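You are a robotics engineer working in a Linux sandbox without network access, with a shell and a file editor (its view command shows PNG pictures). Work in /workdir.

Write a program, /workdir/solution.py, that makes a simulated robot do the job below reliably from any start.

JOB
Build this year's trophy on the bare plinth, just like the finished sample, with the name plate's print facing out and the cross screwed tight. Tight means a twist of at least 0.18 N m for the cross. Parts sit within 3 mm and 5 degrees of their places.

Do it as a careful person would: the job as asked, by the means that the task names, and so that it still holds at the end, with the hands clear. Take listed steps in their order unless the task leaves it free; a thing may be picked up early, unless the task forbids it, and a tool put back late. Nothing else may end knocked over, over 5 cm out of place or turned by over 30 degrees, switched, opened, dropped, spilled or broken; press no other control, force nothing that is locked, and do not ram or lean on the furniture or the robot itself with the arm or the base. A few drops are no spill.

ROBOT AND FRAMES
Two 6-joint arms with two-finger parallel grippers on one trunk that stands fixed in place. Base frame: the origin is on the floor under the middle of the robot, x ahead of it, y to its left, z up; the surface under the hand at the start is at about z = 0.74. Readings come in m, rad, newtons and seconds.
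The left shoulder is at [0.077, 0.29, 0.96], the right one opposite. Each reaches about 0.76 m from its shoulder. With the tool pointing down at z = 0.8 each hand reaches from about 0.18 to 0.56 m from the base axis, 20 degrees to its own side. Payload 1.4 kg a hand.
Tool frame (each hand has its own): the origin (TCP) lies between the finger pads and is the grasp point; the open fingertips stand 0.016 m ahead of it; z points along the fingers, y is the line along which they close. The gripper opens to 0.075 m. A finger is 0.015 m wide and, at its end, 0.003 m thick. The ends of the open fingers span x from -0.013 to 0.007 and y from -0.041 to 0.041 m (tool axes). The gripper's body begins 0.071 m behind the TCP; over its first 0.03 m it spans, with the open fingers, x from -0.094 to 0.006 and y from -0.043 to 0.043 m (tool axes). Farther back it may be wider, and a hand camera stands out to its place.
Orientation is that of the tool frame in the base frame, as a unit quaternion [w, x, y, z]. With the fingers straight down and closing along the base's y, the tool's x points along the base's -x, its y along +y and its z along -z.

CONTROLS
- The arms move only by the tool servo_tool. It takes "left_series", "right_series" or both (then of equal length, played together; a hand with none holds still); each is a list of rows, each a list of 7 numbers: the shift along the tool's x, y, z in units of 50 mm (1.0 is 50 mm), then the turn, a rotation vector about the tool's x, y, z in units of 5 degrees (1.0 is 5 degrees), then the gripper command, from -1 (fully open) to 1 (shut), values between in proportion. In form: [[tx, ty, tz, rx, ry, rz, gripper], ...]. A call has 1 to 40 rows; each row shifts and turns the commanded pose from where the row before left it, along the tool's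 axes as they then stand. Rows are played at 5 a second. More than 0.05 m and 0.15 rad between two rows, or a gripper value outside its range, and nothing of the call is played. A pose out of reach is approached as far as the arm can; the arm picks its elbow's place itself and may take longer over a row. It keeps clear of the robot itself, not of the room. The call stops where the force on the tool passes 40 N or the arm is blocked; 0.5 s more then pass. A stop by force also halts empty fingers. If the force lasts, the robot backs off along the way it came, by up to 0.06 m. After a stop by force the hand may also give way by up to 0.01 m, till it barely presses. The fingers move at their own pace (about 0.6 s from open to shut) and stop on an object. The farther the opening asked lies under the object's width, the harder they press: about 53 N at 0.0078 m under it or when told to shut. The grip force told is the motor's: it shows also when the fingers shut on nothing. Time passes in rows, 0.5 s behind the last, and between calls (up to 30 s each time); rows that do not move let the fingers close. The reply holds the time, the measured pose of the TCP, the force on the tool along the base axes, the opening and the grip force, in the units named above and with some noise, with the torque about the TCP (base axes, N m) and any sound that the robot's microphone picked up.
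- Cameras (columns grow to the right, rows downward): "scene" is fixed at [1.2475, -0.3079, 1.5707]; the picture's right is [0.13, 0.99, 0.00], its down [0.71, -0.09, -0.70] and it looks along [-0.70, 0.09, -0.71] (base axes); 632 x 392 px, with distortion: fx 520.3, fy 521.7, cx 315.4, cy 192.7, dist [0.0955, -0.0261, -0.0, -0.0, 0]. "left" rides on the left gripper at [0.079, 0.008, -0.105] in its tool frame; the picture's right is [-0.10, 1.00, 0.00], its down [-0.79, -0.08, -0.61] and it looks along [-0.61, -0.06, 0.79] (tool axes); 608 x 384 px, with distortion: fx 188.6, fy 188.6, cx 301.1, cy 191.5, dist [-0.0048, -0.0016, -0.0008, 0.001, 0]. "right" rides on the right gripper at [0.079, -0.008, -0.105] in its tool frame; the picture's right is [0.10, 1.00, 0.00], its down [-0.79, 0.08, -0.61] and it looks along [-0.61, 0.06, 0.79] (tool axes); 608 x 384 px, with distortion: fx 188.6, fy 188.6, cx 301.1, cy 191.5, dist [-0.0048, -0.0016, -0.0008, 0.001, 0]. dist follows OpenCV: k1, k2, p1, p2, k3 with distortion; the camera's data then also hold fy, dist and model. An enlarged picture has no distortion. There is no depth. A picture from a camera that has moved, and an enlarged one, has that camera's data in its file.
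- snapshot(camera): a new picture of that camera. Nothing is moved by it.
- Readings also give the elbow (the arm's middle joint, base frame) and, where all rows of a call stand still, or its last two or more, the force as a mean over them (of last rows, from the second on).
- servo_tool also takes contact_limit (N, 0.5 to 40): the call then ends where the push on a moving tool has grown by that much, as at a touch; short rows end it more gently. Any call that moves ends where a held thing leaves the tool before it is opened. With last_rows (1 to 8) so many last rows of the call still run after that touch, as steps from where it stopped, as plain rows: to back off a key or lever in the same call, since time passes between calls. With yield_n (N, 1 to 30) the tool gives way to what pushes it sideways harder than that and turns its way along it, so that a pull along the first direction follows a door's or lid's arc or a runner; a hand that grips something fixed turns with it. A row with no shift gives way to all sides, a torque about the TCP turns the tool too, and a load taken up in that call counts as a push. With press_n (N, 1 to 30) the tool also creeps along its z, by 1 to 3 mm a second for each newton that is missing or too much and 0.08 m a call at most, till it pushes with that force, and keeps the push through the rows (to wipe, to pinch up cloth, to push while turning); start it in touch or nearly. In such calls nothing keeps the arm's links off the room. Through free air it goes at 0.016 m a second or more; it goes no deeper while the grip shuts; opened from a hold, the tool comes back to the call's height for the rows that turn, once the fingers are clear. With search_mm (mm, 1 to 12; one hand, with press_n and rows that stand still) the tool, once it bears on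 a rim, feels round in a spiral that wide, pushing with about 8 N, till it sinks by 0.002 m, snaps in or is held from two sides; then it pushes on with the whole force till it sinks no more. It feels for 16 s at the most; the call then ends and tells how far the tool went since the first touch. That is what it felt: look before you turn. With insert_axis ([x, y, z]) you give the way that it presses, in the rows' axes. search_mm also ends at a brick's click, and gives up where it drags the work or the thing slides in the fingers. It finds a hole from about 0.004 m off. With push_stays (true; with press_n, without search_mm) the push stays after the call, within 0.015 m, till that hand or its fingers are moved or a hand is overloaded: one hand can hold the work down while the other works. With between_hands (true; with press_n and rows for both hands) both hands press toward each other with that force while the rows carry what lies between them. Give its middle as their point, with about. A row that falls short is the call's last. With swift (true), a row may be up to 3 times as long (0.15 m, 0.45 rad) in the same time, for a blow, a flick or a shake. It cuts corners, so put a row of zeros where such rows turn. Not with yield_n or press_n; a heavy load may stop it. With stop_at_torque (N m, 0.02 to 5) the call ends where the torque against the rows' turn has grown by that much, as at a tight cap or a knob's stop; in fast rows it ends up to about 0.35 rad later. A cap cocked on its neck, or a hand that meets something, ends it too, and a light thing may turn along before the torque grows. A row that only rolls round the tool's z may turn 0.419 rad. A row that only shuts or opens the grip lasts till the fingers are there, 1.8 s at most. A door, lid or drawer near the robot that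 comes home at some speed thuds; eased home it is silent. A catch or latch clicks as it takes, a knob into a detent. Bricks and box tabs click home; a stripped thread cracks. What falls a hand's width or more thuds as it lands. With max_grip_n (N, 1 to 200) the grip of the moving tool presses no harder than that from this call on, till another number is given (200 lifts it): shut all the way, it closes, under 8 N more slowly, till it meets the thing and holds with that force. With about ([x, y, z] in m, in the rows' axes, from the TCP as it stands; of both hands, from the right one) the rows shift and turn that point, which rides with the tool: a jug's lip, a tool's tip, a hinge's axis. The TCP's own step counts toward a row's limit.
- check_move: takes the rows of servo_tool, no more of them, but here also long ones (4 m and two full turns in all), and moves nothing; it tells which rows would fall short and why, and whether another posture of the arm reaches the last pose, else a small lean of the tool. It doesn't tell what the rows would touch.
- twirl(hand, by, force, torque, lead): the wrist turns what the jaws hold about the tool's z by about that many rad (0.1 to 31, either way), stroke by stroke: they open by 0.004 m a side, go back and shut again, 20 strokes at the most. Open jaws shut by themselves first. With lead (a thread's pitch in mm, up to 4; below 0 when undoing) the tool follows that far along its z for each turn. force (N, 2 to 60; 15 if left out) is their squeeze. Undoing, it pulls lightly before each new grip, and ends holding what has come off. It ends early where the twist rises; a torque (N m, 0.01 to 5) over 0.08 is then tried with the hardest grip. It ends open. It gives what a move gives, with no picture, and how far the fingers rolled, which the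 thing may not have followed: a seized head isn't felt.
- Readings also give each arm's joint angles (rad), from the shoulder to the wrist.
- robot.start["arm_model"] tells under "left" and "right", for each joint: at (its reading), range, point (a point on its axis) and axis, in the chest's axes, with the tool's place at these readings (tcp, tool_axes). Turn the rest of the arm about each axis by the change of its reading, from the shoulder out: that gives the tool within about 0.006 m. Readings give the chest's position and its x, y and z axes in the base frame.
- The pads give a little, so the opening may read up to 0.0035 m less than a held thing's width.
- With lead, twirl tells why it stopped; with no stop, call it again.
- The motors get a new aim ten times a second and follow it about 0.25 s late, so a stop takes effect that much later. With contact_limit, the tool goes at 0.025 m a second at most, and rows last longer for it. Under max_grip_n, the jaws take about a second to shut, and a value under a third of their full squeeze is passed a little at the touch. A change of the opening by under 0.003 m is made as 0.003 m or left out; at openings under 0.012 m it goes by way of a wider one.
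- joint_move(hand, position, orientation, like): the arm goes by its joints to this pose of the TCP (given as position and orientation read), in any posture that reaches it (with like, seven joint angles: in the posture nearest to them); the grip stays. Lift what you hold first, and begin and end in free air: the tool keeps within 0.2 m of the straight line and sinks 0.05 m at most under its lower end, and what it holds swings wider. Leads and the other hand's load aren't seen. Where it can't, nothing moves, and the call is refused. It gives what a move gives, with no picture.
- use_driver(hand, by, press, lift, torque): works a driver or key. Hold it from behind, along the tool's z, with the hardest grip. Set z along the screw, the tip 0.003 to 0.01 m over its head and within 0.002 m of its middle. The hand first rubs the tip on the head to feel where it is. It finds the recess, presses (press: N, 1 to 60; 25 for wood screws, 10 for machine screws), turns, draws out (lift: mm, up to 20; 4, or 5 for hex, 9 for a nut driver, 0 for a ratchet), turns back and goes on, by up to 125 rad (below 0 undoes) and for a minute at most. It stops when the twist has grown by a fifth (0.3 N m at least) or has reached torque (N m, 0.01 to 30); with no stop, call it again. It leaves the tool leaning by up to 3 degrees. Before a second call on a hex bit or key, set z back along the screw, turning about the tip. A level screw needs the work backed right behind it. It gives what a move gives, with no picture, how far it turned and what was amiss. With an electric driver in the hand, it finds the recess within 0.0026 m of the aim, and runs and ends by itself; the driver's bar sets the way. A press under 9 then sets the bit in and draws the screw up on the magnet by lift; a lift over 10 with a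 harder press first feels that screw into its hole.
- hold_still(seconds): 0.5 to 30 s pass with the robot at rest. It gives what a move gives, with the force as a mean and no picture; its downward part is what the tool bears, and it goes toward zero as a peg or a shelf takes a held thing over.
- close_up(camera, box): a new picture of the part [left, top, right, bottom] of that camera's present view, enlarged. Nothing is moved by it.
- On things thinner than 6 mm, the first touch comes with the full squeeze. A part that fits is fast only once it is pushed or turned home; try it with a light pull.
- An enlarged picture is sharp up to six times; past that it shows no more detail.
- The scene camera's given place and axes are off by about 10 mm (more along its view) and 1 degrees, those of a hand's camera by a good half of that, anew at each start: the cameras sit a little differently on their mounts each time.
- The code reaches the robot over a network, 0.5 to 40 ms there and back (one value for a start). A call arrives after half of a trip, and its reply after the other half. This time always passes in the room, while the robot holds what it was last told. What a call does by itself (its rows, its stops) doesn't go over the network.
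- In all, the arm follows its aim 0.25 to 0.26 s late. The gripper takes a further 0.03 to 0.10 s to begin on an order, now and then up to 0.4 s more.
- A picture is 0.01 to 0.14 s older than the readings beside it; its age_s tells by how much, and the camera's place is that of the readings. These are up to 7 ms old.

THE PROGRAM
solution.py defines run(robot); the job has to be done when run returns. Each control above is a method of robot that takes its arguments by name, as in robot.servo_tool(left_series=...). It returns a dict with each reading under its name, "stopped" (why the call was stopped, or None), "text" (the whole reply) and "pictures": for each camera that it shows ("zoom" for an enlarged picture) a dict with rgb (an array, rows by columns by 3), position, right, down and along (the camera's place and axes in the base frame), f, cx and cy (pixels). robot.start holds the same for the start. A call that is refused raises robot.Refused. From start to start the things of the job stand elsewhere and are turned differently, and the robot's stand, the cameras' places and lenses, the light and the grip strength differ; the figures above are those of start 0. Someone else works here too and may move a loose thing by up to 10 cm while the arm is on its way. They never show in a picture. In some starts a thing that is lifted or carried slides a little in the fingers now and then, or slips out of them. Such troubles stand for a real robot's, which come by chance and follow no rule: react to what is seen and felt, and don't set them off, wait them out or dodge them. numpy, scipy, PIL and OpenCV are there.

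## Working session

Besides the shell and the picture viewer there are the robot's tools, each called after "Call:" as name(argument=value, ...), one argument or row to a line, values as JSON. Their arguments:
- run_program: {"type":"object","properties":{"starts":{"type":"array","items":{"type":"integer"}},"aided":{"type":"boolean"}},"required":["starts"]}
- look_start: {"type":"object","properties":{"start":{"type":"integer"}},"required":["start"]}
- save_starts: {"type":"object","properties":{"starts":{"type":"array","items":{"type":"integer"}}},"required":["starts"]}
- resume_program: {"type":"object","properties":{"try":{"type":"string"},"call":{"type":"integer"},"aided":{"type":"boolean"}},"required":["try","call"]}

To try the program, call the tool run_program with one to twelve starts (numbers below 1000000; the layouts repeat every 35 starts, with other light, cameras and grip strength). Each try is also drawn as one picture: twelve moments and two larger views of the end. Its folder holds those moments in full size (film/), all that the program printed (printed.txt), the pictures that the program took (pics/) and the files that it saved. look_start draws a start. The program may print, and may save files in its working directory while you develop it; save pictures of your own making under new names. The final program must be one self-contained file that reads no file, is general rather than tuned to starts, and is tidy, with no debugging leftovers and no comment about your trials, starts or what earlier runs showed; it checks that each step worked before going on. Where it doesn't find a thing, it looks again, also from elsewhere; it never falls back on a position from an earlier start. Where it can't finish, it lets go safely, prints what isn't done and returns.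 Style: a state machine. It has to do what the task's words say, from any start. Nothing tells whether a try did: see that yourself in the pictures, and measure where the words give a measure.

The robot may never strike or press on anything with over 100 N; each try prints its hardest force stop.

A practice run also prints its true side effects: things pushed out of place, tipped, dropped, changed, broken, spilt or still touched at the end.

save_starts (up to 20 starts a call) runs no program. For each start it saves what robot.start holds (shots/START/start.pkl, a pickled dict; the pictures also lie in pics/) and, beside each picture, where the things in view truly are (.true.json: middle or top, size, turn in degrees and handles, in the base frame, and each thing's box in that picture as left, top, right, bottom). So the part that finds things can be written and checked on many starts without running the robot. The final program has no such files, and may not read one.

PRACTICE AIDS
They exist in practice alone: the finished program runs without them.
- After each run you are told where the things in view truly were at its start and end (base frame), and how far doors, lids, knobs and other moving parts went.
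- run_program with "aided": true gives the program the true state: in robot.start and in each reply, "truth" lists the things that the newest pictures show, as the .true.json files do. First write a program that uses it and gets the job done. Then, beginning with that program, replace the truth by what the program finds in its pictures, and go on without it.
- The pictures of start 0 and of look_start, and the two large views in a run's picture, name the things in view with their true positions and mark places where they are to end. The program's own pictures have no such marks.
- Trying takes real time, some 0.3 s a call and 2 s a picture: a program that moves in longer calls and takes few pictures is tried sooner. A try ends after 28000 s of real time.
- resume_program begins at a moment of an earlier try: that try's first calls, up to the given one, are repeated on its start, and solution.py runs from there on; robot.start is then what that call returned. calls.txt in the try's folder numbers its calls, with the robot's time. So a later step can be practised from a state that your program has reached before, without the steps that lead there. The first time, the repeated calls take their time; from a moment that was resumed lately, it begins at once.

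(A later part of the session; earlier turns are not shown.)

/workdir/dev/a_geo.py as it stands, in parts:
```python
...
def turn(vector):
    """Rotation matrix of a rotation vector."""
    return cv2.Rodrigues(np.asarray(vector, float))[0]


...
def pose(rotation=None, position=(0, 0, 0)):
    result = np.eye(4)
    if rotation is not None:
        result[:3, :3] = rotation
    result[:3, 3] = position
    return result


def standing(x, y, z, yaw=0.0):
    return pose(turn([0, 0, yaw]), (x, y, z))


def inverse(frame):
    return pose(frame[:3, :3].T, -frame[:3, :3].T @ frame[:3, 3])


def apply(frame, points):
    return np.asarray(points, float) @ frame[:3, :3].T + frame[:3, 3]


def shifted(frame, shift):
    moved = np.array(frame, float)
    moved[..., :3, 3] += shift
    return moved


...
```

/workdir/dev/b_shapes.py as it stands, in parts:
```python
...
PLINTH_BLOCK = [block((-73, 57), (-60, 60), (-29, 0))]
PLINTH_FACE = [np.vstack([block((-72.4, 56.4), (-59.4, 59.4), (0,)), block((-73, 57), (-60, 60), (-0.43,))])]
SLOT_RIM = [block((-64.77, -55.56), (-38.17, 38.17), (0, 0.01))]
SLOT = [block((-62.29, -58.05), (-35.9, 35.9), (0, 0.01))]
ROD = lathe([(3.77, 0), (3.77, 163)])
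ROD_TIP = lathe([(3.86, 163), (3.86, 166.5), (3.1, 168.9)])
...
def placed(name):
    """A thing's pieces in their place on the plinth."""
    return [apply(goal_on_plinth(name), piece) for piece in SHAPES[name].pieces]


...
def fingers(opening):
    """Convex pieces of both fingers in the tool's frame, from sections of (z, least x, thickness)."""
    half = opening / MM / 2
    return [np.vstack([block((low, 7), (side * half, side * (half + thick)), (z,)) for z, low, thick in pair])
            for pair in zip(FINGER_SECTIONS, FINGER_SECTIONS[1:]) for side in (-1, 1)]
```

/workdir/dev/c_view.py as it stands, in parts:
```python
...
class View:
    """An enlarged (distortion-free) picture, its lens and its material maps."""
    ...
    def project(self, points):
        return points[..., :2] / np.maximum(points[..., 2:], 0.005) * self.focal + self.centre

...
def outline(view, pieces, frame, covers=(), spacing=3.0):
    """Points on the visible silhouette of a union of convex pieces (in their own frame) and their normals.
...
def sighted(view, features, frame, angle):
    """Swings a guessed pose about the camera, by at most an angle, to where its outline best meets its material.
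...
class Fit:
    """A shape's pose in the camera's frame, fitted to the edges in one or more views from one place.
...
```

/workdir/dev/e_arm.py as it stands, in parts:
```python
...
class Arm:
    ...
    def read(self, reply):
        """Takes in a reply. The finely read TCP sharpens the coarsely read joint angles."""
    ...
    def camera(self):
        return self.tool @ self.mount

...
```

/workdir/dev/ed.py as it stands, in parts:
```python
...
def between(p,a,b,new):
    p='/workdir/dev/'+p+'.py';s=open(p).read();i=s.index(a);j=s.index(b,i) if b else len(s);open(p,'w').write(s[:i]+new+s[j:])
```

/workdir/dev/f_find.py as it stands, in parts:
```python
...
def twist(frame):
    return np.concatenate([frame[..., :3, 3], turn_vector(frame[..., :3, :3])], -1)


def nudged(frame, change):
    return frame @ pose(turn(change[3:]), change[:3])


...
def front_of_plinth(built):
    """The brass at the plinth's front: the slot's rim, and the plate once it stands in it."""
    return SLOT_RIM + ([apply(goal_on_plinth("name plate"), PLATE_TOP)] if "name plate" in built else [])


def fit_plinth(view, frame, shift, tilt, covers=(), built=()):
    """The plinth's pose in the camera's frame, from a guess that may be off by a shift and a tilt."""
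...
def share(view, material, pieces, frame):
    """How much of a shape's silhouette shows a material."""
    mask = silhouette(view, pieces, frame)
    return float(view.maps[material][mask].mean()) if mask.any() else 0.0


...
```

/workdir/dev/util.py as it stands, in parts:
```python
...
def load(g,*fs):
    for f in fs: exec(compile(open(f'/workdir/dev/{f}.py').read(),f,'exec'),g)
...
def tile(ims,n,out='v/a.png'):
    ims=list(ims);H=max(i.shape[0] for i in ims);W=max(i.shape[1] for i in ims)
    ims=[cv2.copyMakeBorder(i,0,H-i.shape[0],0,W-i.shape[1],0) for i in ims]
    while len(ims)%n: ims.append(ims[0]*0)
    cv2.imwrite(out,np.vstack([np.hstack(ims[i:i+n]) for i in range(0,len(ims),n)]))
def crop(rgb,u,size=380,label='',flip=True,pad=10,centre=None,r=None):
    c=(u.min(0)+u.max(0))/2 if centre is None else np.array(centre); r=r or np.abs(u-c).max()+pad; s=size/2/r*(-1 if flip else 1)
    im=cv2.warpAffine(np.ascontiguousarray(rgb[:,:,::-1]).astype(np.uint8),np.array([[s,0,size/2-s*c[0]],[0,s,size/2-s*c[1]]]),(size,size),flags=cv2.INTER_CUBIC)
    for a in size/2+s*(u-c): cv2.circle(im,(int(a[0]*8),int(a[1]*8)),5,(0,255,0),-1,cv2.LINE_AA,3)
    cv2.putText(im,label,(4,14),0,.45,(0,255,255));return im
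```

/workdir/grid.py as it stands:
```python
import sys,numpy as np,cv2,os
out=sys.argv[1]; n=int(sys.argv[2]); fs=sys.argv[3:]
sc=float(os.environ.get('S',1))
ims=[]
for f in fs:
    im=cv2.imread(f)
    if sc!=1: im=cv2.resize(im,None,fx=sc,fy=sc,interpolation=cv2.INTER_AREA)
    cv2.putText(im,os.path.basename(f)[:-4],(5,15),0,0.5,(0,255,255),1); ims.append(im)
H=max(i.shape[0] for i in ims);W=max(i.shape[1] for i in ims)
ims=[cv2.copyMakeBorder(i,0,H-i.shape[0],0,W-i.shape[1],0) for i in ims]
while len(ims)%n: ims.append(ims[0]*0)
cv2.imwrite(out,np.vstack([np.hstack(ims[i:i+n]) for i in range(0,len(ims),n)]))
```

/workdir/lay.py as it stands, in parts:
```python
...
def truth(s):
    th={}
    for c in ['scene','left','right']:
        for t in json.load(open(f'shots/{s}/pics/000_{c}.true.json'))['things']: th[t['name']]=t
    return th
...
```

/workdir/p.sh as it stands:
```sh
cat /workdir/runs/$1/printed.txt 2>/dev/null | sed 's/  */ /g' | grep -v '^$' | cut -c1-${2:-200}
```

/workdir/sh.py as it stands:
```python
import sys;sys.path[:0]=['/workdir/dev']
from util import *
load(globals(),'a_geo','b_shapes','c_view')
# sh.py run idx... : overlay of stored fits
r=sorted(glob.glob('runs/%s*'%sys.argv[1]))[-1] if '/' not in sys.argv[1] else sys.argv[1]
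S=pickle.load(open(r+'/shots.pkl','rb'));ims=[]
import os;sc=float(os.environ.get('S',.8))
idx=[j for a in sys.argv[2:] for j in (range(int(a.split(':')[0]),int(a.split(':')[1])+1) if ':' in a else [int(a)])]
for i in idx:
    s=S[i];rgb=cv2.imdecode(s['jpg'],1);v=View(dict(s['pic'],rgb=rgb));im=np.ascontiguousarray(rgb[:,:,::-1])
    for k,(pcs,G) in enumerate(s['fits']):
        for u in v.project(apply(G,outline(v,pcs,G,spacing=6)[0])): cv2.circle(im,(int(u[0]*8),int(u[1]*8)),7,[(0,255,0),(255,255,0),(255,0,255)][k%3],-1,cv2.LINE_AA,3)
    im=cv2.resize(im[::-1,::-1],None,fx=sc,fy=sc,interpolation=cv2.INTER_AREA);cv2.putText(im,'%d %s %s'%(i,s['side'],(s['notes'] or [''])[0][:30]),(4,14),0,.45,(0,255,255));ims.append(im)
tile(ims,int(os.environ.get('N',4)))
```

```bash
cd /workdir; cat dev/util.py; S=0.6 N=3 python3 sh.py runs/033_start9 2:10; cat lay.py | head -40
```

```text
import sys,pickle,time,glob; sys.path[:0]=['/workdir','/workdir/dev']
def load(g,*fs):
    for f in fs: exec(compile(open(f'/workdir/dev/{f}.py').read(),f,'exec'),g)
import numpy as np, cv2
np.set_printoptions(precision=4,suppress=True,linewidth=200)
def tile(ims,n,out='v/a.png'):
    ims=list(ims);H=max(i.shape[0] for i in ims);W=max(i.shape[1] for i in ims)
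    ims=[cv2.copyMakeBorder(i,0,H-i.shape[0],0,W-i.shape[1],0) for i in ims]
    while len(ims)%n: ims.append(ims[0]*0)
    cv2.imwrite(out,np.vstack([np.hstack(ims[i:i+n]) for i in range(0,len(ims),n)]))
def crop(rgb,u,size=380,label='',flip=True,pad=10,centre=None,r=None):
    c=(u.min(0)+u.max(0))/2 if centre is None else np.array(centre); r=r or np.abs(u-c).max()+pad; s=size/2/r*(-1 if flip else 1)
    im=cv2.warpAffine(np.ascontiguousarray(rgb[:,:,::-1]).astype(np.uint8),np.array([[s,0,size/2-s*c[0]],[0,s,size/2-s*c[1]]]),(size,size),flags=cv2.INTER_CUBIC)
    for a in size/2+s*(u-c): cv2.circle(im,(int(a[0]*8),int(a[1]*8)),5,(0,255,0),-1,cv2.LINE_AA,3)
    cv2.putText(im,label,(4,14),0,.45,(0,255,255));return im
import json,pickle,sys,numpy as np
def truth(s):
    th={}
    for c in ['scene','left','right']:
        for t in json.load(open(f'shots/{s}/pics/000_{c}.true.json'))['things']: th[t['name']]=t
    return th
def start(s): return pickle.load(open(f'shots/{s}/start.pkl','rb'))
if __name__=='__main__':
  for s in range(35):
    th=truth(s); d=start(s); p=d['pictures']['scene']
    g=lambda n:(th[n]['centre'][:2],th[n]['yaw']) if n in th else None
    P=[t for n,t in th.items() if n not in('bare plinth','finished trophy','sample sign','plate holder')]
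    far=max(min(np.hypot(t['centre'][0]-.06,t['centre'][1]-y) for y in(.3,-.3)) for t in P)
    near=min(min(np.hypot(t['centre'][0]-.06,t['centre'][1]-y) for y in(.3,-.3)) for t in P)
    md=min(np.hypot(a['centre'][0]-b['centre'][0],a['centre'][1]-b['centre'][1]) for a in P for b in P if a is not b)
    print(s,len(P),'pl',g('bare plinth'),'np',g('name plate'),'cr',g('cross'),th['cross']['tilt'],'tr',g('finished trophy'),'far %.2f near %.2f md %.3f'%(far,near,md),'tilts',{t['tilt'] for t in P},'z',th['round foot']['foot_top_z'][0],np.round(p['position'],1),p['f'])
```

View /workdir/v/a.png

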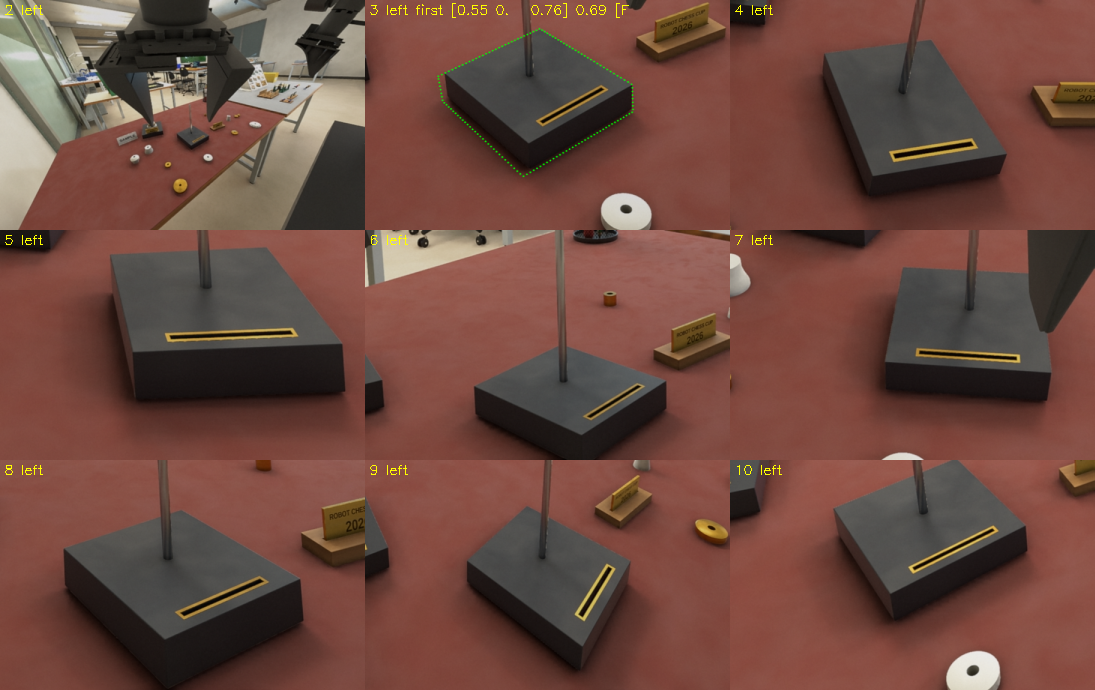

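```bash
cd /workdir; python3 - <<'E'
import lay,collections
d=collections.defaultdict(lambda: collections.defaultdict(list))
for s in range(35):
    for n,t in lay.truth(s).items():
        d[n][str(t.get('size'))].append(s)
for n in d:
    print(n,{k:(v if len(v)<15 else len(v)) for k,v in d[n].items()})
print(lay.truth(9)['bare plinth'])
E
```

```text
round foot {'[0.058, 0.055, 0.014]': 35}
large ring {'[0.046, 0.044, 0.01]': 35}
cone {'[0.04, 0.038, 0.026]': 35}
medium ring {'[0.034, 0.032, 0.01]': 35}
stem {'[0.026, 0.025, 0.034]': 35}
small ring {'[0.024, 0.023, 0.01]': 35}
collar {'[0.036, 0.034, 0.013]': 35}
neck {'[0.017, 0.016, 0.015]': 35}
crown {'[0.035, 0.033, 0.031]': 35}
name plate {'[0.07, 0.003, 0.034]': 35}
cross {'[0.03, 0.018, 0.04]': 35}
plate holder {'[0.09, 0.036, 0.012]': 28}
bare plinth {'[0.12, 0.13, 0.2]': 33}
sample sign {'[0.1, 0.035, 0.04]': [1, 4, 12, 14, 15, 17, 20, 24, 25, 27, 28, 30]}
finished trophy {'[0.12, 0.13, 0.234]': [1, 3, 4, 11, 12, 14, 15, 20, 27, 30, 34]}Traceback (most recent call last):
  File "<stdin>", line 8, in <module>
KeyError: 'bare plinth'
```

```bash
cd /workdir; python3 - <<'E'
import lay,pickle
for s in range(35):
    t=lay.truth(s)
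    print(s,t.get('bare plinth',{}).get('centre'),t.get('bare plinth',{}).get('yaw'),end=' | ')
print()
print(lay.truth(9).keys())
E
ls shots/9/pics; python3 grid.py v/a.png 2 shots/9/pics/000_scene.png shots/9/pics/000_left.png shots/9/pics/000_right.png; ls runs/033_start9 runs/033_start9/*|head -30
```

```text
0 [0.52, -0.01, 0.84] -90.0 | 1 [0.37, -0.01, 0.84] -90.0 | 2 [0.47, -0.11, 0.84] -90.0 | 3 [0.42, -0.11, 0.84] -90.0 | 4 [0.42, 0.09, 0.84] -90.0 | 5 [0.47, -0.01, 0.84] -90.0 | 6 [0.42, -0.06, 0.84] -90.0 | 7 [0.52, -0.01, 0.84] -90.0 | 8 [0.42, 0.04, 0.84] -90.0 | 9 None None | 10 [0.47, 0.09, 0.84] -90.0 | 11 [0.42, -0.01, 0.84] -90.0 | 12 [0.47, 0.09, 0.84] -90.0 | 13 [0.42, -0.11, 0.84] -90.0 | 14 [0.37, -0.06, 0.84] -90.0 | 15 [0.37, 0.04, 0.84] -90.0 | 16 [0.42, 0.09, 0.84] -90.0 | 17 [0.37, -0.01, 0.84] -90.0 | 18 [0.52, -0.11, 0.84] -90.0 | 19 [0.42, -0.11, 0.84] -90.0 | 20 [0.47, 0.04, 0.84] -90.0 | 21 [0.42, -0.11, 0.84] -90.0 | 22 [0.47, -0.01, 0.84] -90.0 | 23 [0.47, -0.06, 0.84] -90.0 | 24 [0.42, -0.01, 0.84] -90.0 | 25 [0.42, 0.04, 0.84] -90.0 | 26 [0.42, -0.11, 0.84] -90.0 | 27 [0.42, -0.06, 0.84] -90.0 | 28 [0.42, -0.06, 0.84] -90.0 | 29 [0.52, -0.06, 0.84] -90.0 | 30 [0.42, 0.04, 0.84] -90.0 | 31 None None | 32 [0.47, -0.01, 0.84] -90.0 | 33 [0.47, 0.09, 0.84] -90.0 | 34 [0.42, -0.11, 0.84] -90.0 | 
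dict_keys(['round foot', 'large ring', 'cone', 'medium ring', 'stem', 'small ring', 'collar', 'neck', 'crown', 'name plate', 'cross'])
000_left.json
000_left.png
000_left.true.json
000_right.json
000_right.png
000_right.true.json
000_scene.json
000_scene.png
000_scene.true.json
runs/033_start9/calls.txt
runs/033_start9/film.png
runs/033_start9/printed.txt
runs/033_start9/shots.pkl
runs/033_start9/solution.py

runs/033_start9:
calls.txt
film
film.png
pics
printed.txt
shots.pkl
solution.py

runs/033_start9/film:
00_0s.png
01_6s.png
02_12s.png
03_23s.png
04_28s.png
05_33s.png
06_41s.png
07_46s.png
08_54s.png
09_67s.png
10_75s.png
11_76s.png

runs/033_start9/pics:
```

View /workdir/v/a.png

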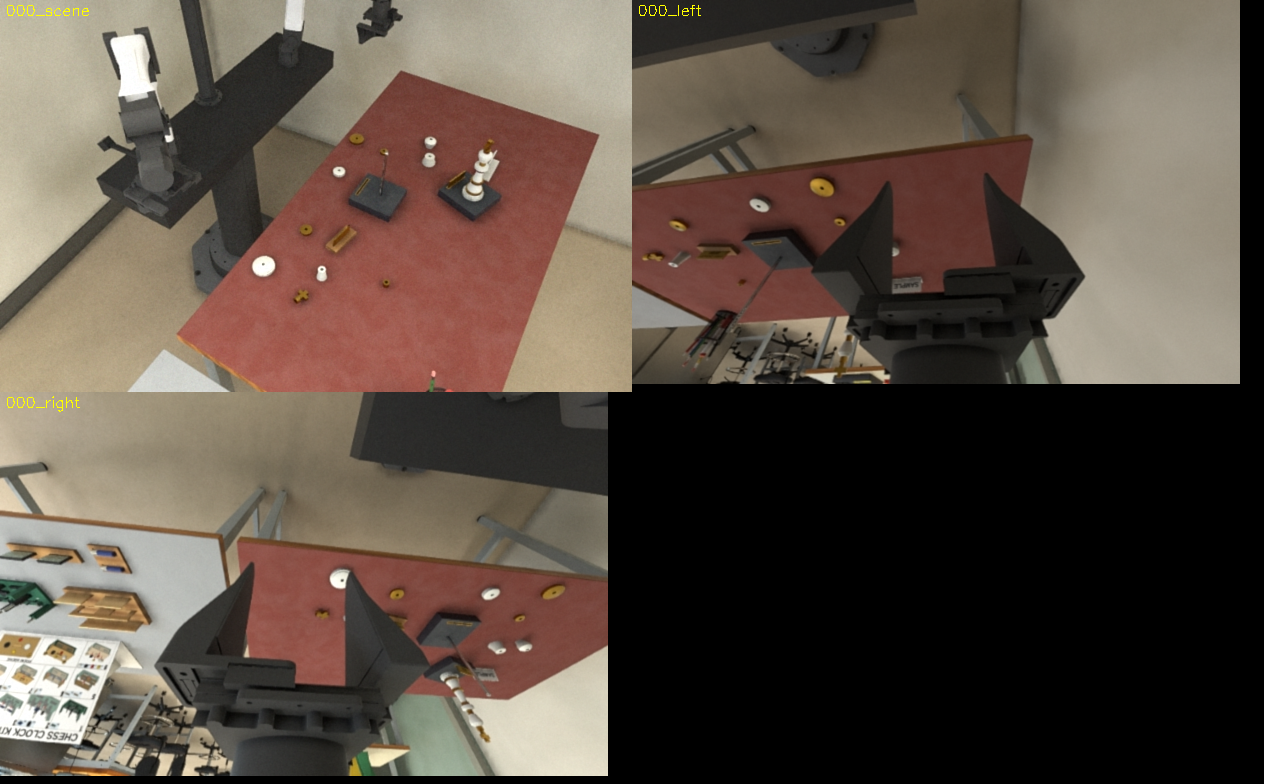

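```bash
cd /workdir; cat > dev/t34.py <<'E'
from util import *
load(globals(),'a_geo','b_shapes','c_view','d_body','e_arm','f_find')
def note(*a,**k): pass
S=pickle.load(open('runs/033_start9/shots.pkl','rb'));ims=[]
for i in (3,4,5,8,9,10):
    s=S[i];rgb=cv2.imdecode(s['jpg'],1);v=View(dict(s['pic'],rgb=rgb),s['camera'],s['colour'])
    best=None
    P=standing(.56,0,.77)
    for dx in(-.02,0,.02):
      for dy in(-.02,0,.02):
        f=fit_plinth(v,inverse(v.camera)@shifted(P,(dx,dy,0)),.015,.04)
        if best is None or f.support>best.support: best=f
    print(i,best.support,best.error,twist(v.camera@best.frame))
    u=np.vstack([v.project(apply(best.frame,outline(v,p,best.frame,spacing=5)[0])) for p in (PLINTH_FACE,SLOT_RIM,SLOT,ROD)])
    ims.append(crop(rgb,u,520,str(i),centre=v.project(apply(best.frame,[-.008,0,0])),r=190))
tile(ims,3)
E
OMP_NUM_THREADS=1 python3 dev/t34.py
```

```text
3 0.9920634920634921 0.2442960968622879 [ 0.5775 -0.015   0.7639 -0.033   0.0305  0.0248]
4 0.9746192893401016 0.258208327110979 [ 0.6146  0.0202  0.7585  0.0367 -0.0334  0.0315]
5 0.8362068965517241 0.25305190068064143 [ 0.6038  0.0188  0.8045 -0.0053 -0.0567  0.036 ]
8 0.9983948635634029 0.2274873871974914 [ 0.6194  0.0353  0.7658  0.0159 -0.0232  0.0826]
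9 0.988 0.26156110348549133 [ 0.6102  0.0255  0.7476  0.0403 -0.0206  0.0544]
10 0.9962546816479401 0.27894321201808503 [ 0.6308  0.019   0.7944 -0.0088 -0.0693  0.0509]
```

View /workdir/v/a.png

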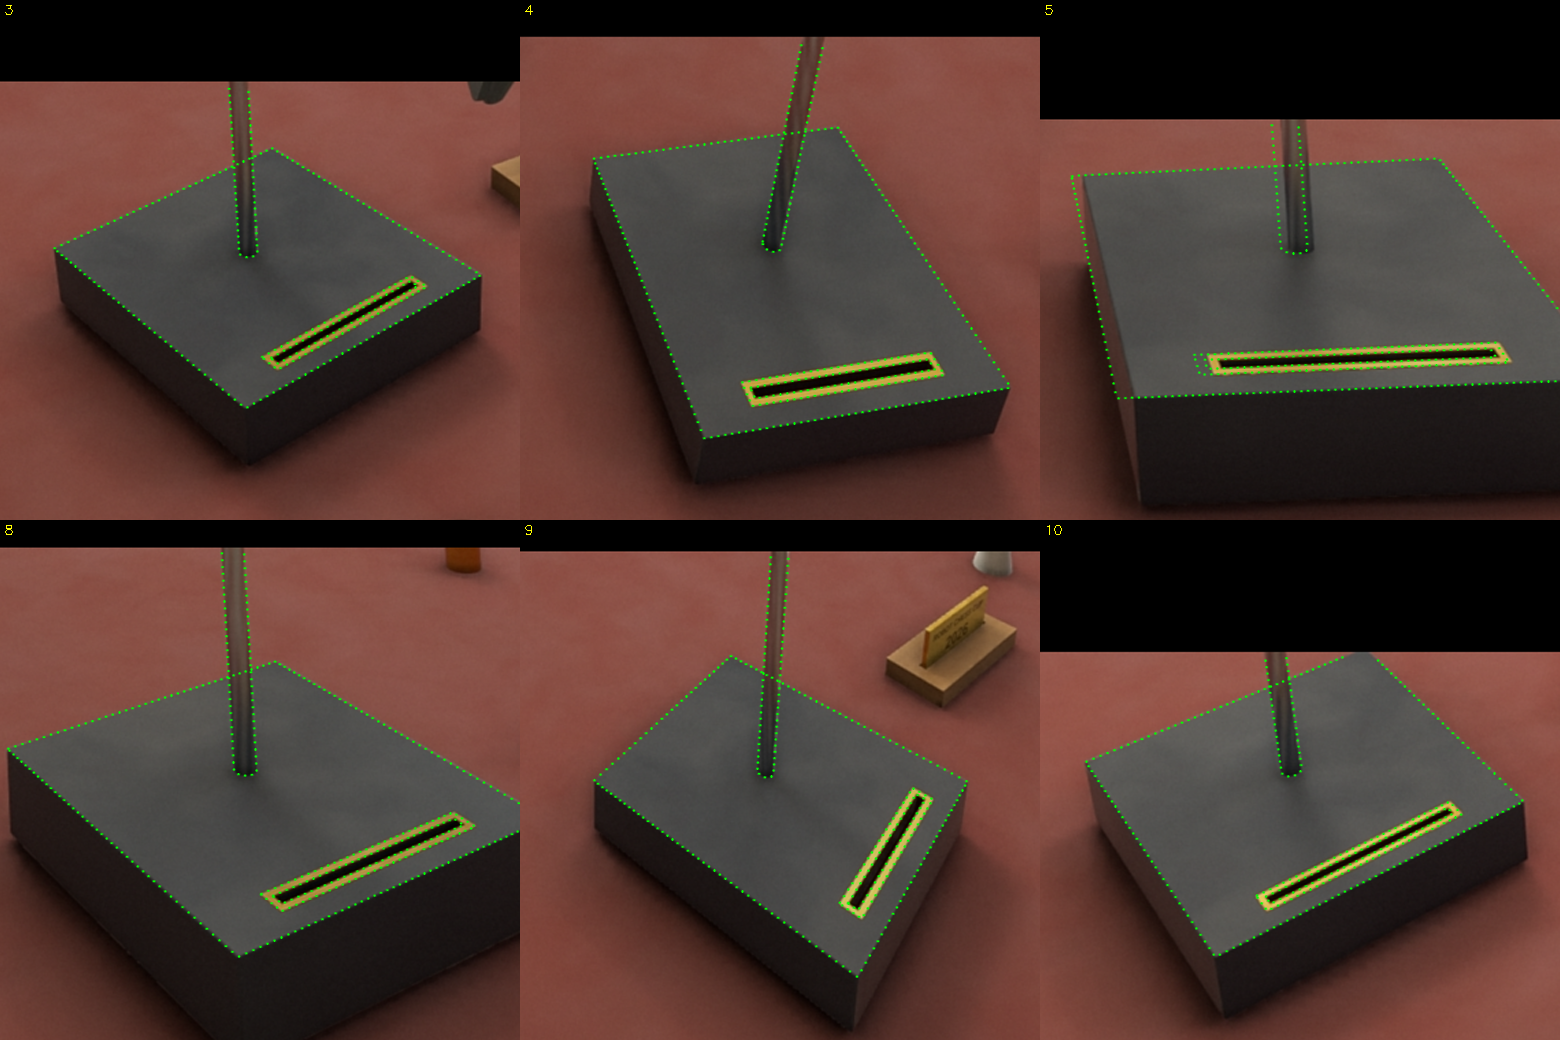

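```bash
cd /workdir; cat > dev/t35.py <<'E'
from util import *
load(globals(),'a_geo','b_shapes','c_view','d_body','e_arm','f_find')
def note(*a,**k): pass
import re
T=[]
for r in sorted(glob.glob('runs/033_*')):
    S=pickle.load(open(r+'/shots.pkl','rb'));txt=open(r+'/printed.txt').read()
    idx=[int(m) for m in re.findall(r'\[(\d+)\] (?:left|right) \d',txt)]
    import lay
    t=lay.truth(int(r.split('start')[1])).get('bare plinth',{'centre':[.57,-.01]})['centre']
    for i in idx:
        s=S[i];rgb=cv2.imdecode(s['jpg'],1);v=View(dict(s['pic'],rgb=rgb),s['camera'],s['colour'])
        best=None;rs=np.random.default_rng(0);P=standing(t[0]+.008,t[1],.77)
        cov=[apply(inverse(s['mount']),p) for p in fingers(s['w'])]
        for k in range(14):
            g=inverse(v.camera)@shifted(P,rs.normal(0,.015,3)*(k>0))
            if k>6: g=nudged(best.frame,rs.normal(0,1,6)*np.r_[[.005]*3,[.02]*3])
            f=fit_plinth(v,g,.015,.04,cov)
            if best is None or f.support>best.support: best=f
            if best.support>.96: break
        print(r[-7:],i,'%.2f'%best.support,end='; ')
        if best.support>.88: T.append((s['pic'],s['jpg'],s['camera'],s['colour'],cov,best.frame,best.support,r,i))
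pickle.dump(T,open('v/plinths.pkl','wb'));print(len(T))
E
time OMP_NUM_THREADS=1 python3 dev/t35.py
```

```text
_start0 6 0.99; _start0 7 1.00; _start0 8 0.99; _start0 9 0.99; _start0 10 0.99; _start0 11 0.97; _start0 12 1.00; _start0 13 0.99; _start0 14 0.97; _start0 15 1.00; _start0 16 0.99; _start0 17 0.99; _start0 18 0.99; _start1 5 1.00; _start1 6 0.99; _start1 7 0.99; _start1 8 0.99; _start1 9 1.00; _start1 10 0.99; _start1 11 0.97; _start1 12 0.99; _start1 13 0.99; _start1 14 0.98; _start1 15 0.99; _start1 16 1.00; _start1 17 0.99; start12 4 0.99; start12 5 0.80; start12 6 0.99; start12 7 0.98; start12 8 0.98; start12 9 1.00; start12 10 0.98; start12 11 1.00; start12 12 0.99; start12 13 1.00; start12 14 0.97; start12 15 1.00; start12 16 1.00; start12 17 0.99; start12 18 0.99; start12 19 0.99; start12 20 1.00; start12 21 0.99; start12 22 0.98; start12 23 0.99; start12 24 0.98; start15 5 0.99; start15 6 0.99; start15 7 1.00; start15 8 0.99; start15 9 0.99; start15 10 0.99; start15 11 0.98; start15 12 1.00; start15 13 0.98; start15 14 0.98; start15 15 0.99; start15 16 0.91; start15 17 0.99; start17 5 1.00; start17 6 1.00; start17 7 1.00; start17 8 1.00; start17 9 1.00; start17 10 1.00; start17 11 0.98; start17 12 0.90; start17 13 0.96; start17 14 0.99; start17 15 0.98; start17 16 0.96; start17 17 0.99; _start9 4 0.97; _start9 5 1.00; _start9 6 0.99; _start9 7 1.00; _start9 8 1.00; _start9 9 0.99; _start9 10 1.00; _start9 11 1.00; _start9 12 1.00; _start9 13 1.00; _start9 14 1.00; _start9 15 0.98; _start9 16 0.99; _start9 17 0.97; 86
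real	0m12.392s
user	0m12.212s
sys	0m0.142s
```

```bash
cd /workdir; cat > dev/t36.py <<'E'
from util import *
load(globals(),'a_geo','b_shapes','c_view','d_body','e_arm','f_find')
def note(*a,**k): pass
T=pickle.load(open('v/plinths.pkl','rb'))
def final(view,frame,spread,covers):
    hidden=list(covers)+[apply(frame,ROD[0])]
    features=[(view,PLINTH_FACE,None,hidden),(view,SLOT_RIM,'brass',hidden)]
    return Fit(features+[(view,SLOT,None,hidden),(view,ROD+ROD_TIP,None,covers)],frame,spread,(-4,-3,-2))
def B(view,frame,shift,tilt,covers,reaches=(-20,-14,-8,-5),rim=(24,12,6),marks=2):
    spread=[shift]*3+[tilt]*3;reach=shift/np.linalg.norm(frame[:3,3])
    _,frame=sighted(view,[(PLINTH_BLOCK,'dark'),(SLOT_RIM,'brass')][-marks:],frame,2*(reach+tilt))
    hidden=list(covers)
    frame=Fit([(view,SLOT_RIM,'brass',hidden)],frame,spread,rim).frame
    hidden=list(covers)+[apply(frame,ROD[0])]
    frame=Fit([(view,PLINTH_FACE,None,hidden),(view,SLOT_RIM,'brass',hidden)],frame,spread,reaches).frame
    return final(view,frame,spread,covers)
def C(view,frame,shift,tilt,covers,reaches=(30,15,8,4),mat='grey'):
    spread=[shift]*3+[tilt]*3;reach=shift/np.linalg.norm(frame[:3,3])
    _,frame=sighted(view,[(PLINTH_BLOCK,'dark'),(SLOT_RIM,'brass')],frame,2*(reach+tilt))
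    hidden=list(covers)
    frame=Fit([(view,PLINTH_FACE,mat,hidden),(view,SLOT_RIM,'brass',hidden)],frame,spread,reaches).frame
    return final(view,frame,spread,covers)
def D(view,frame,shift,tilt,covers,reaches=(-30,-20,-12,-6)):
    spread=[shift]*3+[tilt]*3;reach=shift/np.linalg.norm(frame[:3,3])
    _,frame=sighted(view,[(PLINTH_BLOCK,'dark'),(SLOT_RIM,'brass')],frame,2*(reach+tilt))
    hidden=list(covers)
    frame=Fit([(view,PLINTH_FACE,None,hidden),(view,SLOT_RIM,'brass',hidden)],frame,spread,reaches).frame
    return final(view,frame,spread,covers)
P={'old':fit_plinth,'B':B,'B1':lambda *a:B(*a,marks=1),'B30':lambda *a:B(*a,reaches=(-30,-20,-12,-6)),'C':C,'D':D}
rs=np.random.default_rng(0);R=[]
for pic,jpg,cam,col,cov,F,sup,r,i in T:
    v=View(dict(pic,rgb=cv2.imdecode(jpg,1)),cam,col)
    for k in range(2):
        g=pose(turn(rs.normal(0,.025,3)),rs.normal(0,.012,3))@F
        R.append([f(v,g,.015,.04,cov).support>sup-.05 for f in P.values()])
R=np.array(R);print(dict(zip(P,R.mean(0).round(2))),R.any(1).mean())
for a in range(len(P)): print([round(float((R[:,a]|R[:,b]).mean()),2) for b in range(len(P))])
E
time OMP_NUM_THREADS=1 python3 dev/t36.py
```

```text
{'old': np.float64(0.95), 'B': np.float64(0.92), 'B1': np.float64(0.94), 'B30': np.float64(0.92), 'C': np.float64(0.96), 'D': np.float64(0.91)} 1.0
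[0.95, 0.99, 1.0, 0.99, 0.99, 1.0]
[0.99, 0.92, 0.94, 0.93, 0.97, 0.94]
[1.0, 0.94, 0.94, 0.94, 0.98, 0.95]
[0.99, 0.93, 0.94, 0.92, 0.98, 0.94]
[0.99, 0.97, 0.98, 0.98, 0.96, 0.98]
[1.0, 0.94, 0.95, 0.94, 0.98, 0.91]
real	1m14.704s
user	1m14.342s
sys	0m0.348s
```

```bash
cd /workdir; cat dev/ed.py; python3 - <<'E'
import sys;sys.path.insert(0,'dev')
from ed import *
between('f_find','def fit_plinth(','def share(','''def fit_plinth(view, guess, shift, tilt, covers=(), built=()):
    """The plinth's pose in the camera's frame, from a guess that may be off by a shift and a tilt."""
    spread, swing = [shift] * 3 + [tilt] * 3, 2 * (shift / np.linalg.norm(guess[:3, 3]) + tilt)
    front, fits = front_of_plinth(built), []
    stack = [np.vstack(placed(name)) for name in built if name != "name plate"]

    def hidden(frame, pieces):
        return list(covers) + [apply(frame, piece) for piece in stack + pieces]

    for body, reaches in (([(PLINTH_BLOCK, "dark")], (10, 5, -3)), ([], (-20, -14, -8, -5)), ([(PLINTH_FACE, "grey")], (4, -4))):
        _, frame = sighted(view, body + [(front, "brass")], guess, swing)
        if shift > 0.004:
            frame = Fit([(view, *mark, hidden(frame, front[1:])) for mark in body] + [(view, front, "brass", hidden(frame, []))],
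                        frame, spread, (30, 15, 8)).frame
        marks = [(view, pieces, material, hidden(frame, front[1:] + ROD))
                 for pieces, material in ((PLINTH_FACE, None), (SLOT_RIM, "brass"), (SLOT, None))]
        frame = Fit(marks[:2], frame, spread, reaches).frame
        fits.append(Fit(marks + [(view, ROD + ROD_TIP, None, hidden(frame, front[1:]))], frame, spread, (-4, -3, -2)))
        if fits[-1].support > 0.93:
            break
    return max(fits, key=lambda fit: fit.support)


''')
E
grep -n "def share" -B3 -A3 dev/f_find.py; sed -i 's/^P={.*/P={"new":fit_plinth}/; s/normal(0,.025,3)),rs.normal(0,.012,3)/normal(0,.035,3)),rs.normal(0,.018,3)/' dev/t36.py; OMP_NUM_THREADS=1 python3 dev/t36.py
for s in 1 15 17 12; do echo == $s; sh p.sh 033_start$s 130 | grep -E 'identify|clutter|first|gone|survey' | cut -c1-110; done
```

```text
def edit(p,*pairs):
    p='/workdir/dev/'+p+'.py';s=open(p).read()
    for a,b in pairs:
        assert s.count(a)==1,(p,a,s.count(a))
        s=s.replace(a,b)
    open(p,'w').write(s)
def between(p,a,b,new):
    p='/workdir/dev/'+p+'.py';s=open(p).read();i=s.index(a);j=s.index(b,i) if b else len(s);open(p,'w').write(s[:i]+new+s[j:])
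47-    return max(fits, key=lambda fit: fit.support)
48-
49-
50:def share(view, material, pieces, frame):
51-    """How much of a shape's silhouette shows a material."""
52-    mask = silhouette(view, pieces, frame)
53-    return float(view.maps[material][mask].mean()) if mask.any() else 0.0
{'new': np.float64(0.94)} 0.9418604651162791
[0.94]
== 1
14[3] first [ 0.11 -0.21 0.76] 0.16 [False, False, False]
15[4] first [0.35 0.01 0.76] 0.98 [False, False, False]
62[19] first [ 0.14 -0.41 0.76] 0.04 [False, False, True]
63[20] identify [('stem', 0.95, 0.99), ('crown', 0.66, 0.13), ('cone', 0.61, 0.12)]
64[21] identify [('large ring', 0.97, 0.91), ('medium ring', 0.57, 0.18), ('cross', 0.48, 0.13)]
65[22] identify [('cross', 0.92, 0.93), ('cross', 0.92, 0.95), ('cross', 0.71, 0.28)]
66[23] identify [('round foot', 0.95, 0.98), ('cone', 0.53, 0.17), ('crown', 0.44, 0.23)]
67[24] identify [('neck', 0.94, 0.97), ('small ring', 0.7, 0.34)]
68[25] clutter [ 0.52 -0.3 0.77 0.04 0.01 1.42 0. ]
68[25] survey right [ 0.18 -0.2 1.08] 138.00 115.00 ['stem', 'large ring', 'cross', 'round foot', 'neck']
74[27] first [0.14 0.27 0.76] 0.09 [False, False, False]
75[28] first [ 0.74 -0.5 0.76] 0.40 [True, False, False]
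76[29] identify [('cone', 0.87, 1.0), ('crown', 0.72, 0.43), ('collar', 0.71, 0.36)]
77[30] identify [('small ring', 0.97, 0.94), ('neck', 0.72, 0.47), ('cross', 0.55, 0.26)]
77[30] survey left [0.18 0.35 1.1 ] 115.65 114.65 ['stem', 'large ring', 'cross', 'round foot', 'neck', 'cone'
83[32] first [0.65 0.04 0.76] 0.98 [True, True, True]
84[33] clutter [ 0.52 -0.32 0.78 0.01 0. 1.43 0. ]
85[34] identify [('name plate', 0.51, 0.18), ('name plate', 0.55, 0.62), ('name plate', 0.51, 0.18)]
85[34] clutter [ 0.55 -0.31 0.85 0.05 0.02 1.51 0. ]
86[35] clutter [ 0.52 -0.27 0.77 0.02 0.01 1.43 0. ]
87[36] identify [('crown', 0.97, 1.0), ('collar', 0.88, 0.79), ('cone', 0.69, 0.23)]
88[37] identify [('medium ring', 0.97, 0.97), ('cross', 0.68, 0.21), ('cross', 0.67, 0.17)]
88[37] survey right [ 0.38 -0.23 1.11] 77.23 70.10 ['stem', 'large ring', 'cross', 'round foot', 'neck', 'cone
94[39] identify [('collar', 0.88, 1.0), ('cone', 0.66, 0.34), ('stem', 0.61, 0.22)]
95[40] identify [('round foot', 0.43, 0.2)]
95[40] clutter [0.62 0.27 0.87 0.06 0.03 1.56 0. ]
95[40] survey left [0.37 0.36 1.13] 64.00 63.75 ['stem', 'large ring', 'cross', 'round foot', 'neck', 'cone', 
101[42] identify [('name plate', 0.68, 0.31), ('name plate', 0.68, 0.53), ('name plate', 0.65, 0.18)]
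102[43] survey right [ 0.37 -0.33 1.12] 39.45 39.45 ['stem', 'large ring', 'cross', 'round foot', 'neck', 'con
105[44] survey right [ 0.14 -0.26 1.07] 26.43 20.78 ['stem', 'large ring', 'cross', 'round foot', 'neck', 'con
110[45] survey left [0.16 0.41 1.12] 16.69 16.69 ['stem', 'large ring', 'cross', 'round foot', 'neck', 'cone',
114[47] identify [('round foot', 0.46, 0.2)]
114[47] clutter [0.62 0.29 0.87 0.06 0.03 1.56 0. ]
114[47] survey left [0.37 0.21 1.11] 13.72 7.12 ['stem', 'large ring', 'cross', 'round foot', 'neck', 'cone', 
120[49] identify [('name plate', 0.69, 0.96), ('name plate', 0.65, 0.29), ('name plate', 0.63, 0.21)]
120[49] clutter [ 0.54 -0.29 0.88 0.05 0.02 1.5 0. ]
120[49] survey right [ 0.4 -0.44 1.08] 8.36 7.86 ['stem', 'large ring', 'cross', 'round foot', 'neck', 'cone',
126[51] identify [('round foot', 0.46, 0.16)]
127[52] clutter [ 0.53 -0.3 0.82 0.05 0.02 1.34 0. ]
127[52] survey left [0.36 0.06 1.09] 6.85 0.64 ['stem', 'large ring', 'cross', 'round foot', 'neck', 'cone', '
 clutter [[ 0.52 -0.3 0.77 0.04 0.01 1.42 0. ]
== 15
14[3] first [ 0.1 -0.21 0.76] 0.00 [False, False, False]
15[4] first [0.34 0.05 0.76] 0.97 [False, False, False]
62[19] first [ 0.14 -0.4 0.76] 0.03 [False, False, True]
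63[20] identify [('cone', 0.94, 0.99), ('crown', 0.75, 0.11), ('collar', 0.71, 0.33)]
64[21] identify [('neck', 0.87, 0.86), ('small ring', 0.53, 0.16)]
65[22] identify [('cross', 0.91, 0.99), ('cross', 0.92, 0.99), ('cross', 0.91, 0.98)]
66[23] identify [('round foot', 0.66, 0.57), ('crown', 0.68, 0.4), ('collar', 0.6, 0.26)]
67[24] identify [('stem', 0.77, 0.99), ('crown', 0.57, 0.17), ('collar', 0.52, 0.14)]
68[25] identify [('name plate', 0.64, 0.16), ('name plate', 0.62, 0.19), ('name plate', 0.6, 0.88)]
68[25] clutter [ 0.55 -0.23 0.83 0.03 0.05 0.5 0. ]
68[25] survey right [ 0.18 -0.2 1.09] 138.00 123.00 ['cone', 'neck', 'cross', 'stem']
74[27] identify [('small ring', 0.97, 0.93), ('neck', 0.7, 0.59), ('cross', 0.53, 0.15)]
75[28] identify [('crown', 0.96, 1.0), ('collar', 0.96, 0.92), ('stem', 0.64, 0.21)]
76[29] identify [('collar', 0.91, 1.0), ('stem', 0.6, 0.15)]
76[29] survey left [0.18 0.36 1.1 ] 117.60 116.60 ['cone', 'neck', 'cross', 'stem', 'small ring', 'crown', 'co
82[31] first [0.64 0.13 0.76] 0.84 [True, True, True]
83[32] identify [('name plate', 0.53, 0.31), ('name plate', 0.52, 0.23), ('name plate', 0.5, 0.17)]
83[32] clutter [ 0.53 -0.23 0.9 0.02 0.05 0.45 0. ]
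84[33] identify [('large ring', 0.97, 0.95), ('medium ring', 0.58, 0.18), ('cross', 0.51, 0.05)]
84[33] survey right [ 0.38 -0.23 1.11] 78.10 75.65 ['cone', 'neck', 'cross', 'stem', 'small ring', 'crown', 'c
90[35] identify [('round foot', 0.46, 0.16)]
90[35] clutter [0.62 0.32 0.84 0.06 0.03 1.56 0. ]
90[35] survey left [0.37 0.36 1.12] 67.12 58.27 ['cone', 'neck', 'cross', 'stem', 'small ring', 'crown', 'coll
95[36] survey right [ 0.37 -0.34 1.12] 37.95 37.95 ['cone', 'neck', 'cross', 'stem', 'small ring', 'crown', 'c
99[38] identify [('medium ring', 0.71, 0.65), ('small ring', 0.72, 0.27), ('large ring', 0.41, 0.05)]
100[39] identify [('round foot', 0.92, 0.99), ('cone', 0.62, 0.26), ('crown', 0.51, 0.2)]
100[39] survey right [ 0.14 -0.27 1.07] 22.76 21.01 ['cone', 'neck', 'cross', 'stem', 'small ring', 'crown', '
106[41] identify [('round foot', 0.45, 0.16)]
106[41] clutter [0.62 0.34 0.88 0.07 0.03 1.55 0. ]
106[41] survey left [0.37 0.22 1.1 ] 17.18 6.18 ['cone', 'neck', 'cross', 'stem', 'small ring', 'crown', 'coll
109[42] survey left [0.18 0.28 1.08] 13.38 10.50 ['cone', 'neck', 'cross', 'stem', 'small ring', 'crown', 'col
114[43] survey right [ 0.41 -0.28 1.14] 8.17 8.06 ['cone', 'neck', 'cross', 'stem', 'small ring', 'crown', 'co
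120[45] identify [('small ring', 0.3, 0.19), ('neck', 0.26, 0.24)]
120[45] clutter [ 0.51 -0.19 0.76 0.02 0.01 0.41 0. ]
121[46] identify [('cross', 0.27, 0.11), ('cross', 0.26, 0.12), ('cross', 0.25, 0.09)]
121[46] clutter [ 0.54 -0.25 0.85 0.01 0.06 0.48 0. ]
121[46] survey left [0.36 0.06 1.09] 7.57 3.07 ['cone', 'neck', 'cross', 'stem', 'small ring', 'crown', 'colla
 clutter [[ 0.53 -0.23 0.9 0.02 0.05 0.45 0. ]
== 17
14[3] first [ 0.11 -0.18 0.76] 0.08 [False, False, False]
15[4] first [ 0.36 -0.01 0.76] 0.99 [False, False, False]
62[19] first [ 0.13 -0.41 0.76] 0.03 [False, False, True]
63[20] identify [('small ring', 0.97, 0.94), ('neck', 0.68, 0.43), ('cross', 0.55, 0.04)]
64[21] identify [('stem', 0.65, 0.99), ('collar', 0.46, 0.21), ('crown', 0.44, 0.2)]
64[21] clutter [ 0.21 -0.34 0.83 0.02 0.01 1.42 0. ]
65[22] identify [('collar', 0.97, 0.95), ('crown', 0.85, 0.73), ('cone', 0.67, 0.21)]
66[23] identify [('cross', 0.94, 0.94), ('cross', 0.94, 0.94), ('cross', 0.64, 0.22)]
67[24] identify [('name plate', 0.43, 0.16), ('name plate', 0.42, 0.43), ('name plate', 0.41, 0.87)]
67[24] clutter [ 0.35 -0.3 0.86 0.02 0.05 0.07 0. ]
68[25] identify [('medium ring', 0.98, 0.95), ('large ring', 0.57, 0.17)]
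69[26] identify [('round foot', 0.91, 0.99), ('cone', 0.63, 0.25), ('crown', 0.52, 0.28)]
69[26] survey right [ 0.18 -0.19 1.08] 137.00 115.00 ['small ring', 'collar', 'cross', 'medium ring', 'round f
75[28] first [0.13 0.28 0.76] 0.09 [False, False, False]
76[29] first [ 0.75 -0.5 0.76] 0.42 [True, True, False]
77[30] identify [('crown', 0.95, 1.0), ('cone', 0.75, 0.28), ('stem', 0.68, 0.29)]
78[31] identify [('large ring', 0.98, 0.93), ('medium ring', 0.56, 0.36), ('cross', 0.49, 0.2)]
78[31] survey left [0.18 0.35 1.11] 115.60 114.60 ['small ring', 'collar', 'cross', 'medium ring', 'round foot
84[33] first [0.66 0.03 0.76] 0.99 [True, True, True]
85[34] identify [('neck', 0.95, 0.94), ('small ring', 0.66, 0.27), ('cross', 0.41, 0.03)]
85[34] survey right [ 0.37 -0.23 1.11] 74.90 72.20 ['small ring', 'collar', 'cross', 'medium ring', 'round foo
91[36] identify [('cone', 0.94, 1.0), ('crown', 0.75, 0.29), ('collar', 0.69, 0.26)]
92[37] identify [('round foot', 0.45, 0.16)]
92[37] clutter [0.59 0.28 0.88 0.03 0.06 0. 0. ]
92[37] survey left [0.36 0.35 1.13] 64.10 63.15 ['small ring', 'collar', 'cross', 'medium ring', 'round foot',
97[38] survey right [ 0.37 -0.33 1.12] 41.88 41.92 ['small ring', 'collar', 'cross', 'medium ring', 'round foo
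101[40] identify [('stem', 0.66, 1.0), ('collar', 0.43, 0.19), ('crown', 0.41, 0.18)]
101[40] clutter [ 0.21 -0.34 0.82 0.02 0.02 1.18 0. ]
102[41] clutter [ 0.33 -0.27 0.77 0.02 0.01 1.54 0. ]
103[42] identify [('name plate', 0.71, 0.94), ('name plate', 0.71, 0.94), ('name plate', 0.71, 0.94)]
103[42] survey right [ 0.13 -0.26 1.08] 23.78 18.33 ['small ring', 'collar', 'cross', 'medium ring', 'round fo
108[43] survey left [0.19 0.41 1.12] 16.83 16.83 ['small ring', 'collar', 'cross', 'medium ring', 'round foot'
112[45] identify [('round foot', 0.49, 0.23)]
112[45] survey left [0.35 0.05 1.09] 12.83 3.77 ['small ring', 'collar', 'cross', 'medium ring', 'round foot',
117[46] survey right [ 0.4 -0.45 1.08] 9.22 8.47 ['small ring', 'collar', 'cross', 'medium ring', 'round foot'
122[47] survey left [0.39 0.31 1.15] 7.73 7.67 ['small ring', 'collar', 'cross', 'medium ring', 'round foot', 
 clutter [[ 0.59 0.28 0.88 0.03 0.06 0. 0. ]
== 12
14[3] first [0.45 0.11 0.76] 0.68 [False, False, False]
85[26] first [0.64 0.16 0.77] 0.72 [True, True, True]
86[27] identify [('small ring', 0.97, 0.96), ('neck', 0.78, 0.28), ('cross', 0.58, 0.08)]
87[28] identify [('neck', 0.85, 0.88)]
88[29] identify [('round foot', 0.96, 0.98), ('cone', 0.52, 0.21), ('crown', 0.44, 0.25)]
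89[30] identify [('medium ring', 0.97, 0.95), ('cross', 0.64, 0.16), ('cross', 0.65, 0.24)]
90[31] identify [('large ring', 0.97, 0.97), ('cross', 0.55, 0.21), ('cross', 0.54, 0.21)]
91[32] identify [('name plate', 0.7, 0.92), ('name plate', 0.7, 0.92), ('name plate', 0.7, 0.92)]
92[33] identify [('stem', 0.84, 1.0), ('crown', 0.58, 0.34), ('cone', 0.53, 0.39)]
92[33] survey right [ 0.18 -0.19 1.1 ] 140.00 138.00 ['small ring', 'neck', 'round foot', 'medium ring', 'larg
98[35] identify [('cone', 0.93, 1.0), ('crown', 0.79, 0.25), ('collar', 0.74, 0.43)]
99[36] identify [('collar', 0.92, 0.99), ('crown', 0.87, 0.84), ('stem', 0.54, 0.21)]
100[37] identify [('crown', 0.88, 0.99), ('stem', 0.61, 0.28), ('round foot', 0.43, 0.22)]
100[37] survey left [0.2 0.41 1.12] 97.70 98.70 ['small ring', 'neck', 'round foot', 'medium ring', 'large rin
104[39] identify [('round foot', 0.46, 0.26)]
104[39] clutter [0.73 0.36 0.83 0.06 0.04 1.55 0. ]
104[39] survey left [0.37 0.36 1.13] 67.45 46.95 ['small ring', 'neck', 'round foot', 'medium ring', 'large ri
110[41] identify [('cross', 0.96, 0.99), ('cross', 0.95, 0.99), ('cross', 0.96, 0.99)]
110[41] survey right [ 0.31 -0.28 1.12] 64.80 64.80 ['small ring', 'neck', 'round foot', 'medium ring', 'large
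115[42] survey left [0.14 0.32 1.1 ] 30.34 28.79 ['small ring', 'neck', 'round foot', 'medium ring', 'large ri
118[43] survey left [0.36 0.06 1.1 ] 26.02 16.86 ['small ring', 'neck', 'round foot', 'medium ring', 'large ri
 clutter [[0.73 0.36 0.83 0.06 0.04 1.55 0. ]]
```

```bash
cd /workdir; cat > dev/t37.py <<'E'
from util import *
load(globals(),'a_geo','b_shapes','c_view','d_body','e_arm','f_find')
ims=[]
for r,i in [(1,25),(1,34),(1,49),(15,25),(15,32),(17,24),(17,21),(15,23),(15,38),(12,32)]:
    s=pickle.load(open('runs/033_start%d/shots.pkl'%r,'rb'))[i];rgb=cv2.imdecode(s['jpg'],1);v=View(dict(s['pic'],rgb=rgb),s['camera'],s['colour'])
    m=np.dstack([v.maps['white'],v.maps['brass']*.8+v.maps['white'],v.maps['brass']+v.maps['white']]).clip(0,1)*255+v.maps['dark'][...,None]*[90,0,0]
    for im in (rgb[:,:,::-1],m.clip(0,255).astype(np.uint8)):
        im=cv2.resize(np.ascontiguousarray(im[::-1,::-1]),None,fx=.55,fy=.55,interpolation=cv2.INTER_AREA);cv2.putText(im,'%d %d'%(r,i),(4,14),0,.45,(0,255,255));ims.append(im)
tile(ims,4)
E
python3 dev/t37.py
```

```text
(no output)
```

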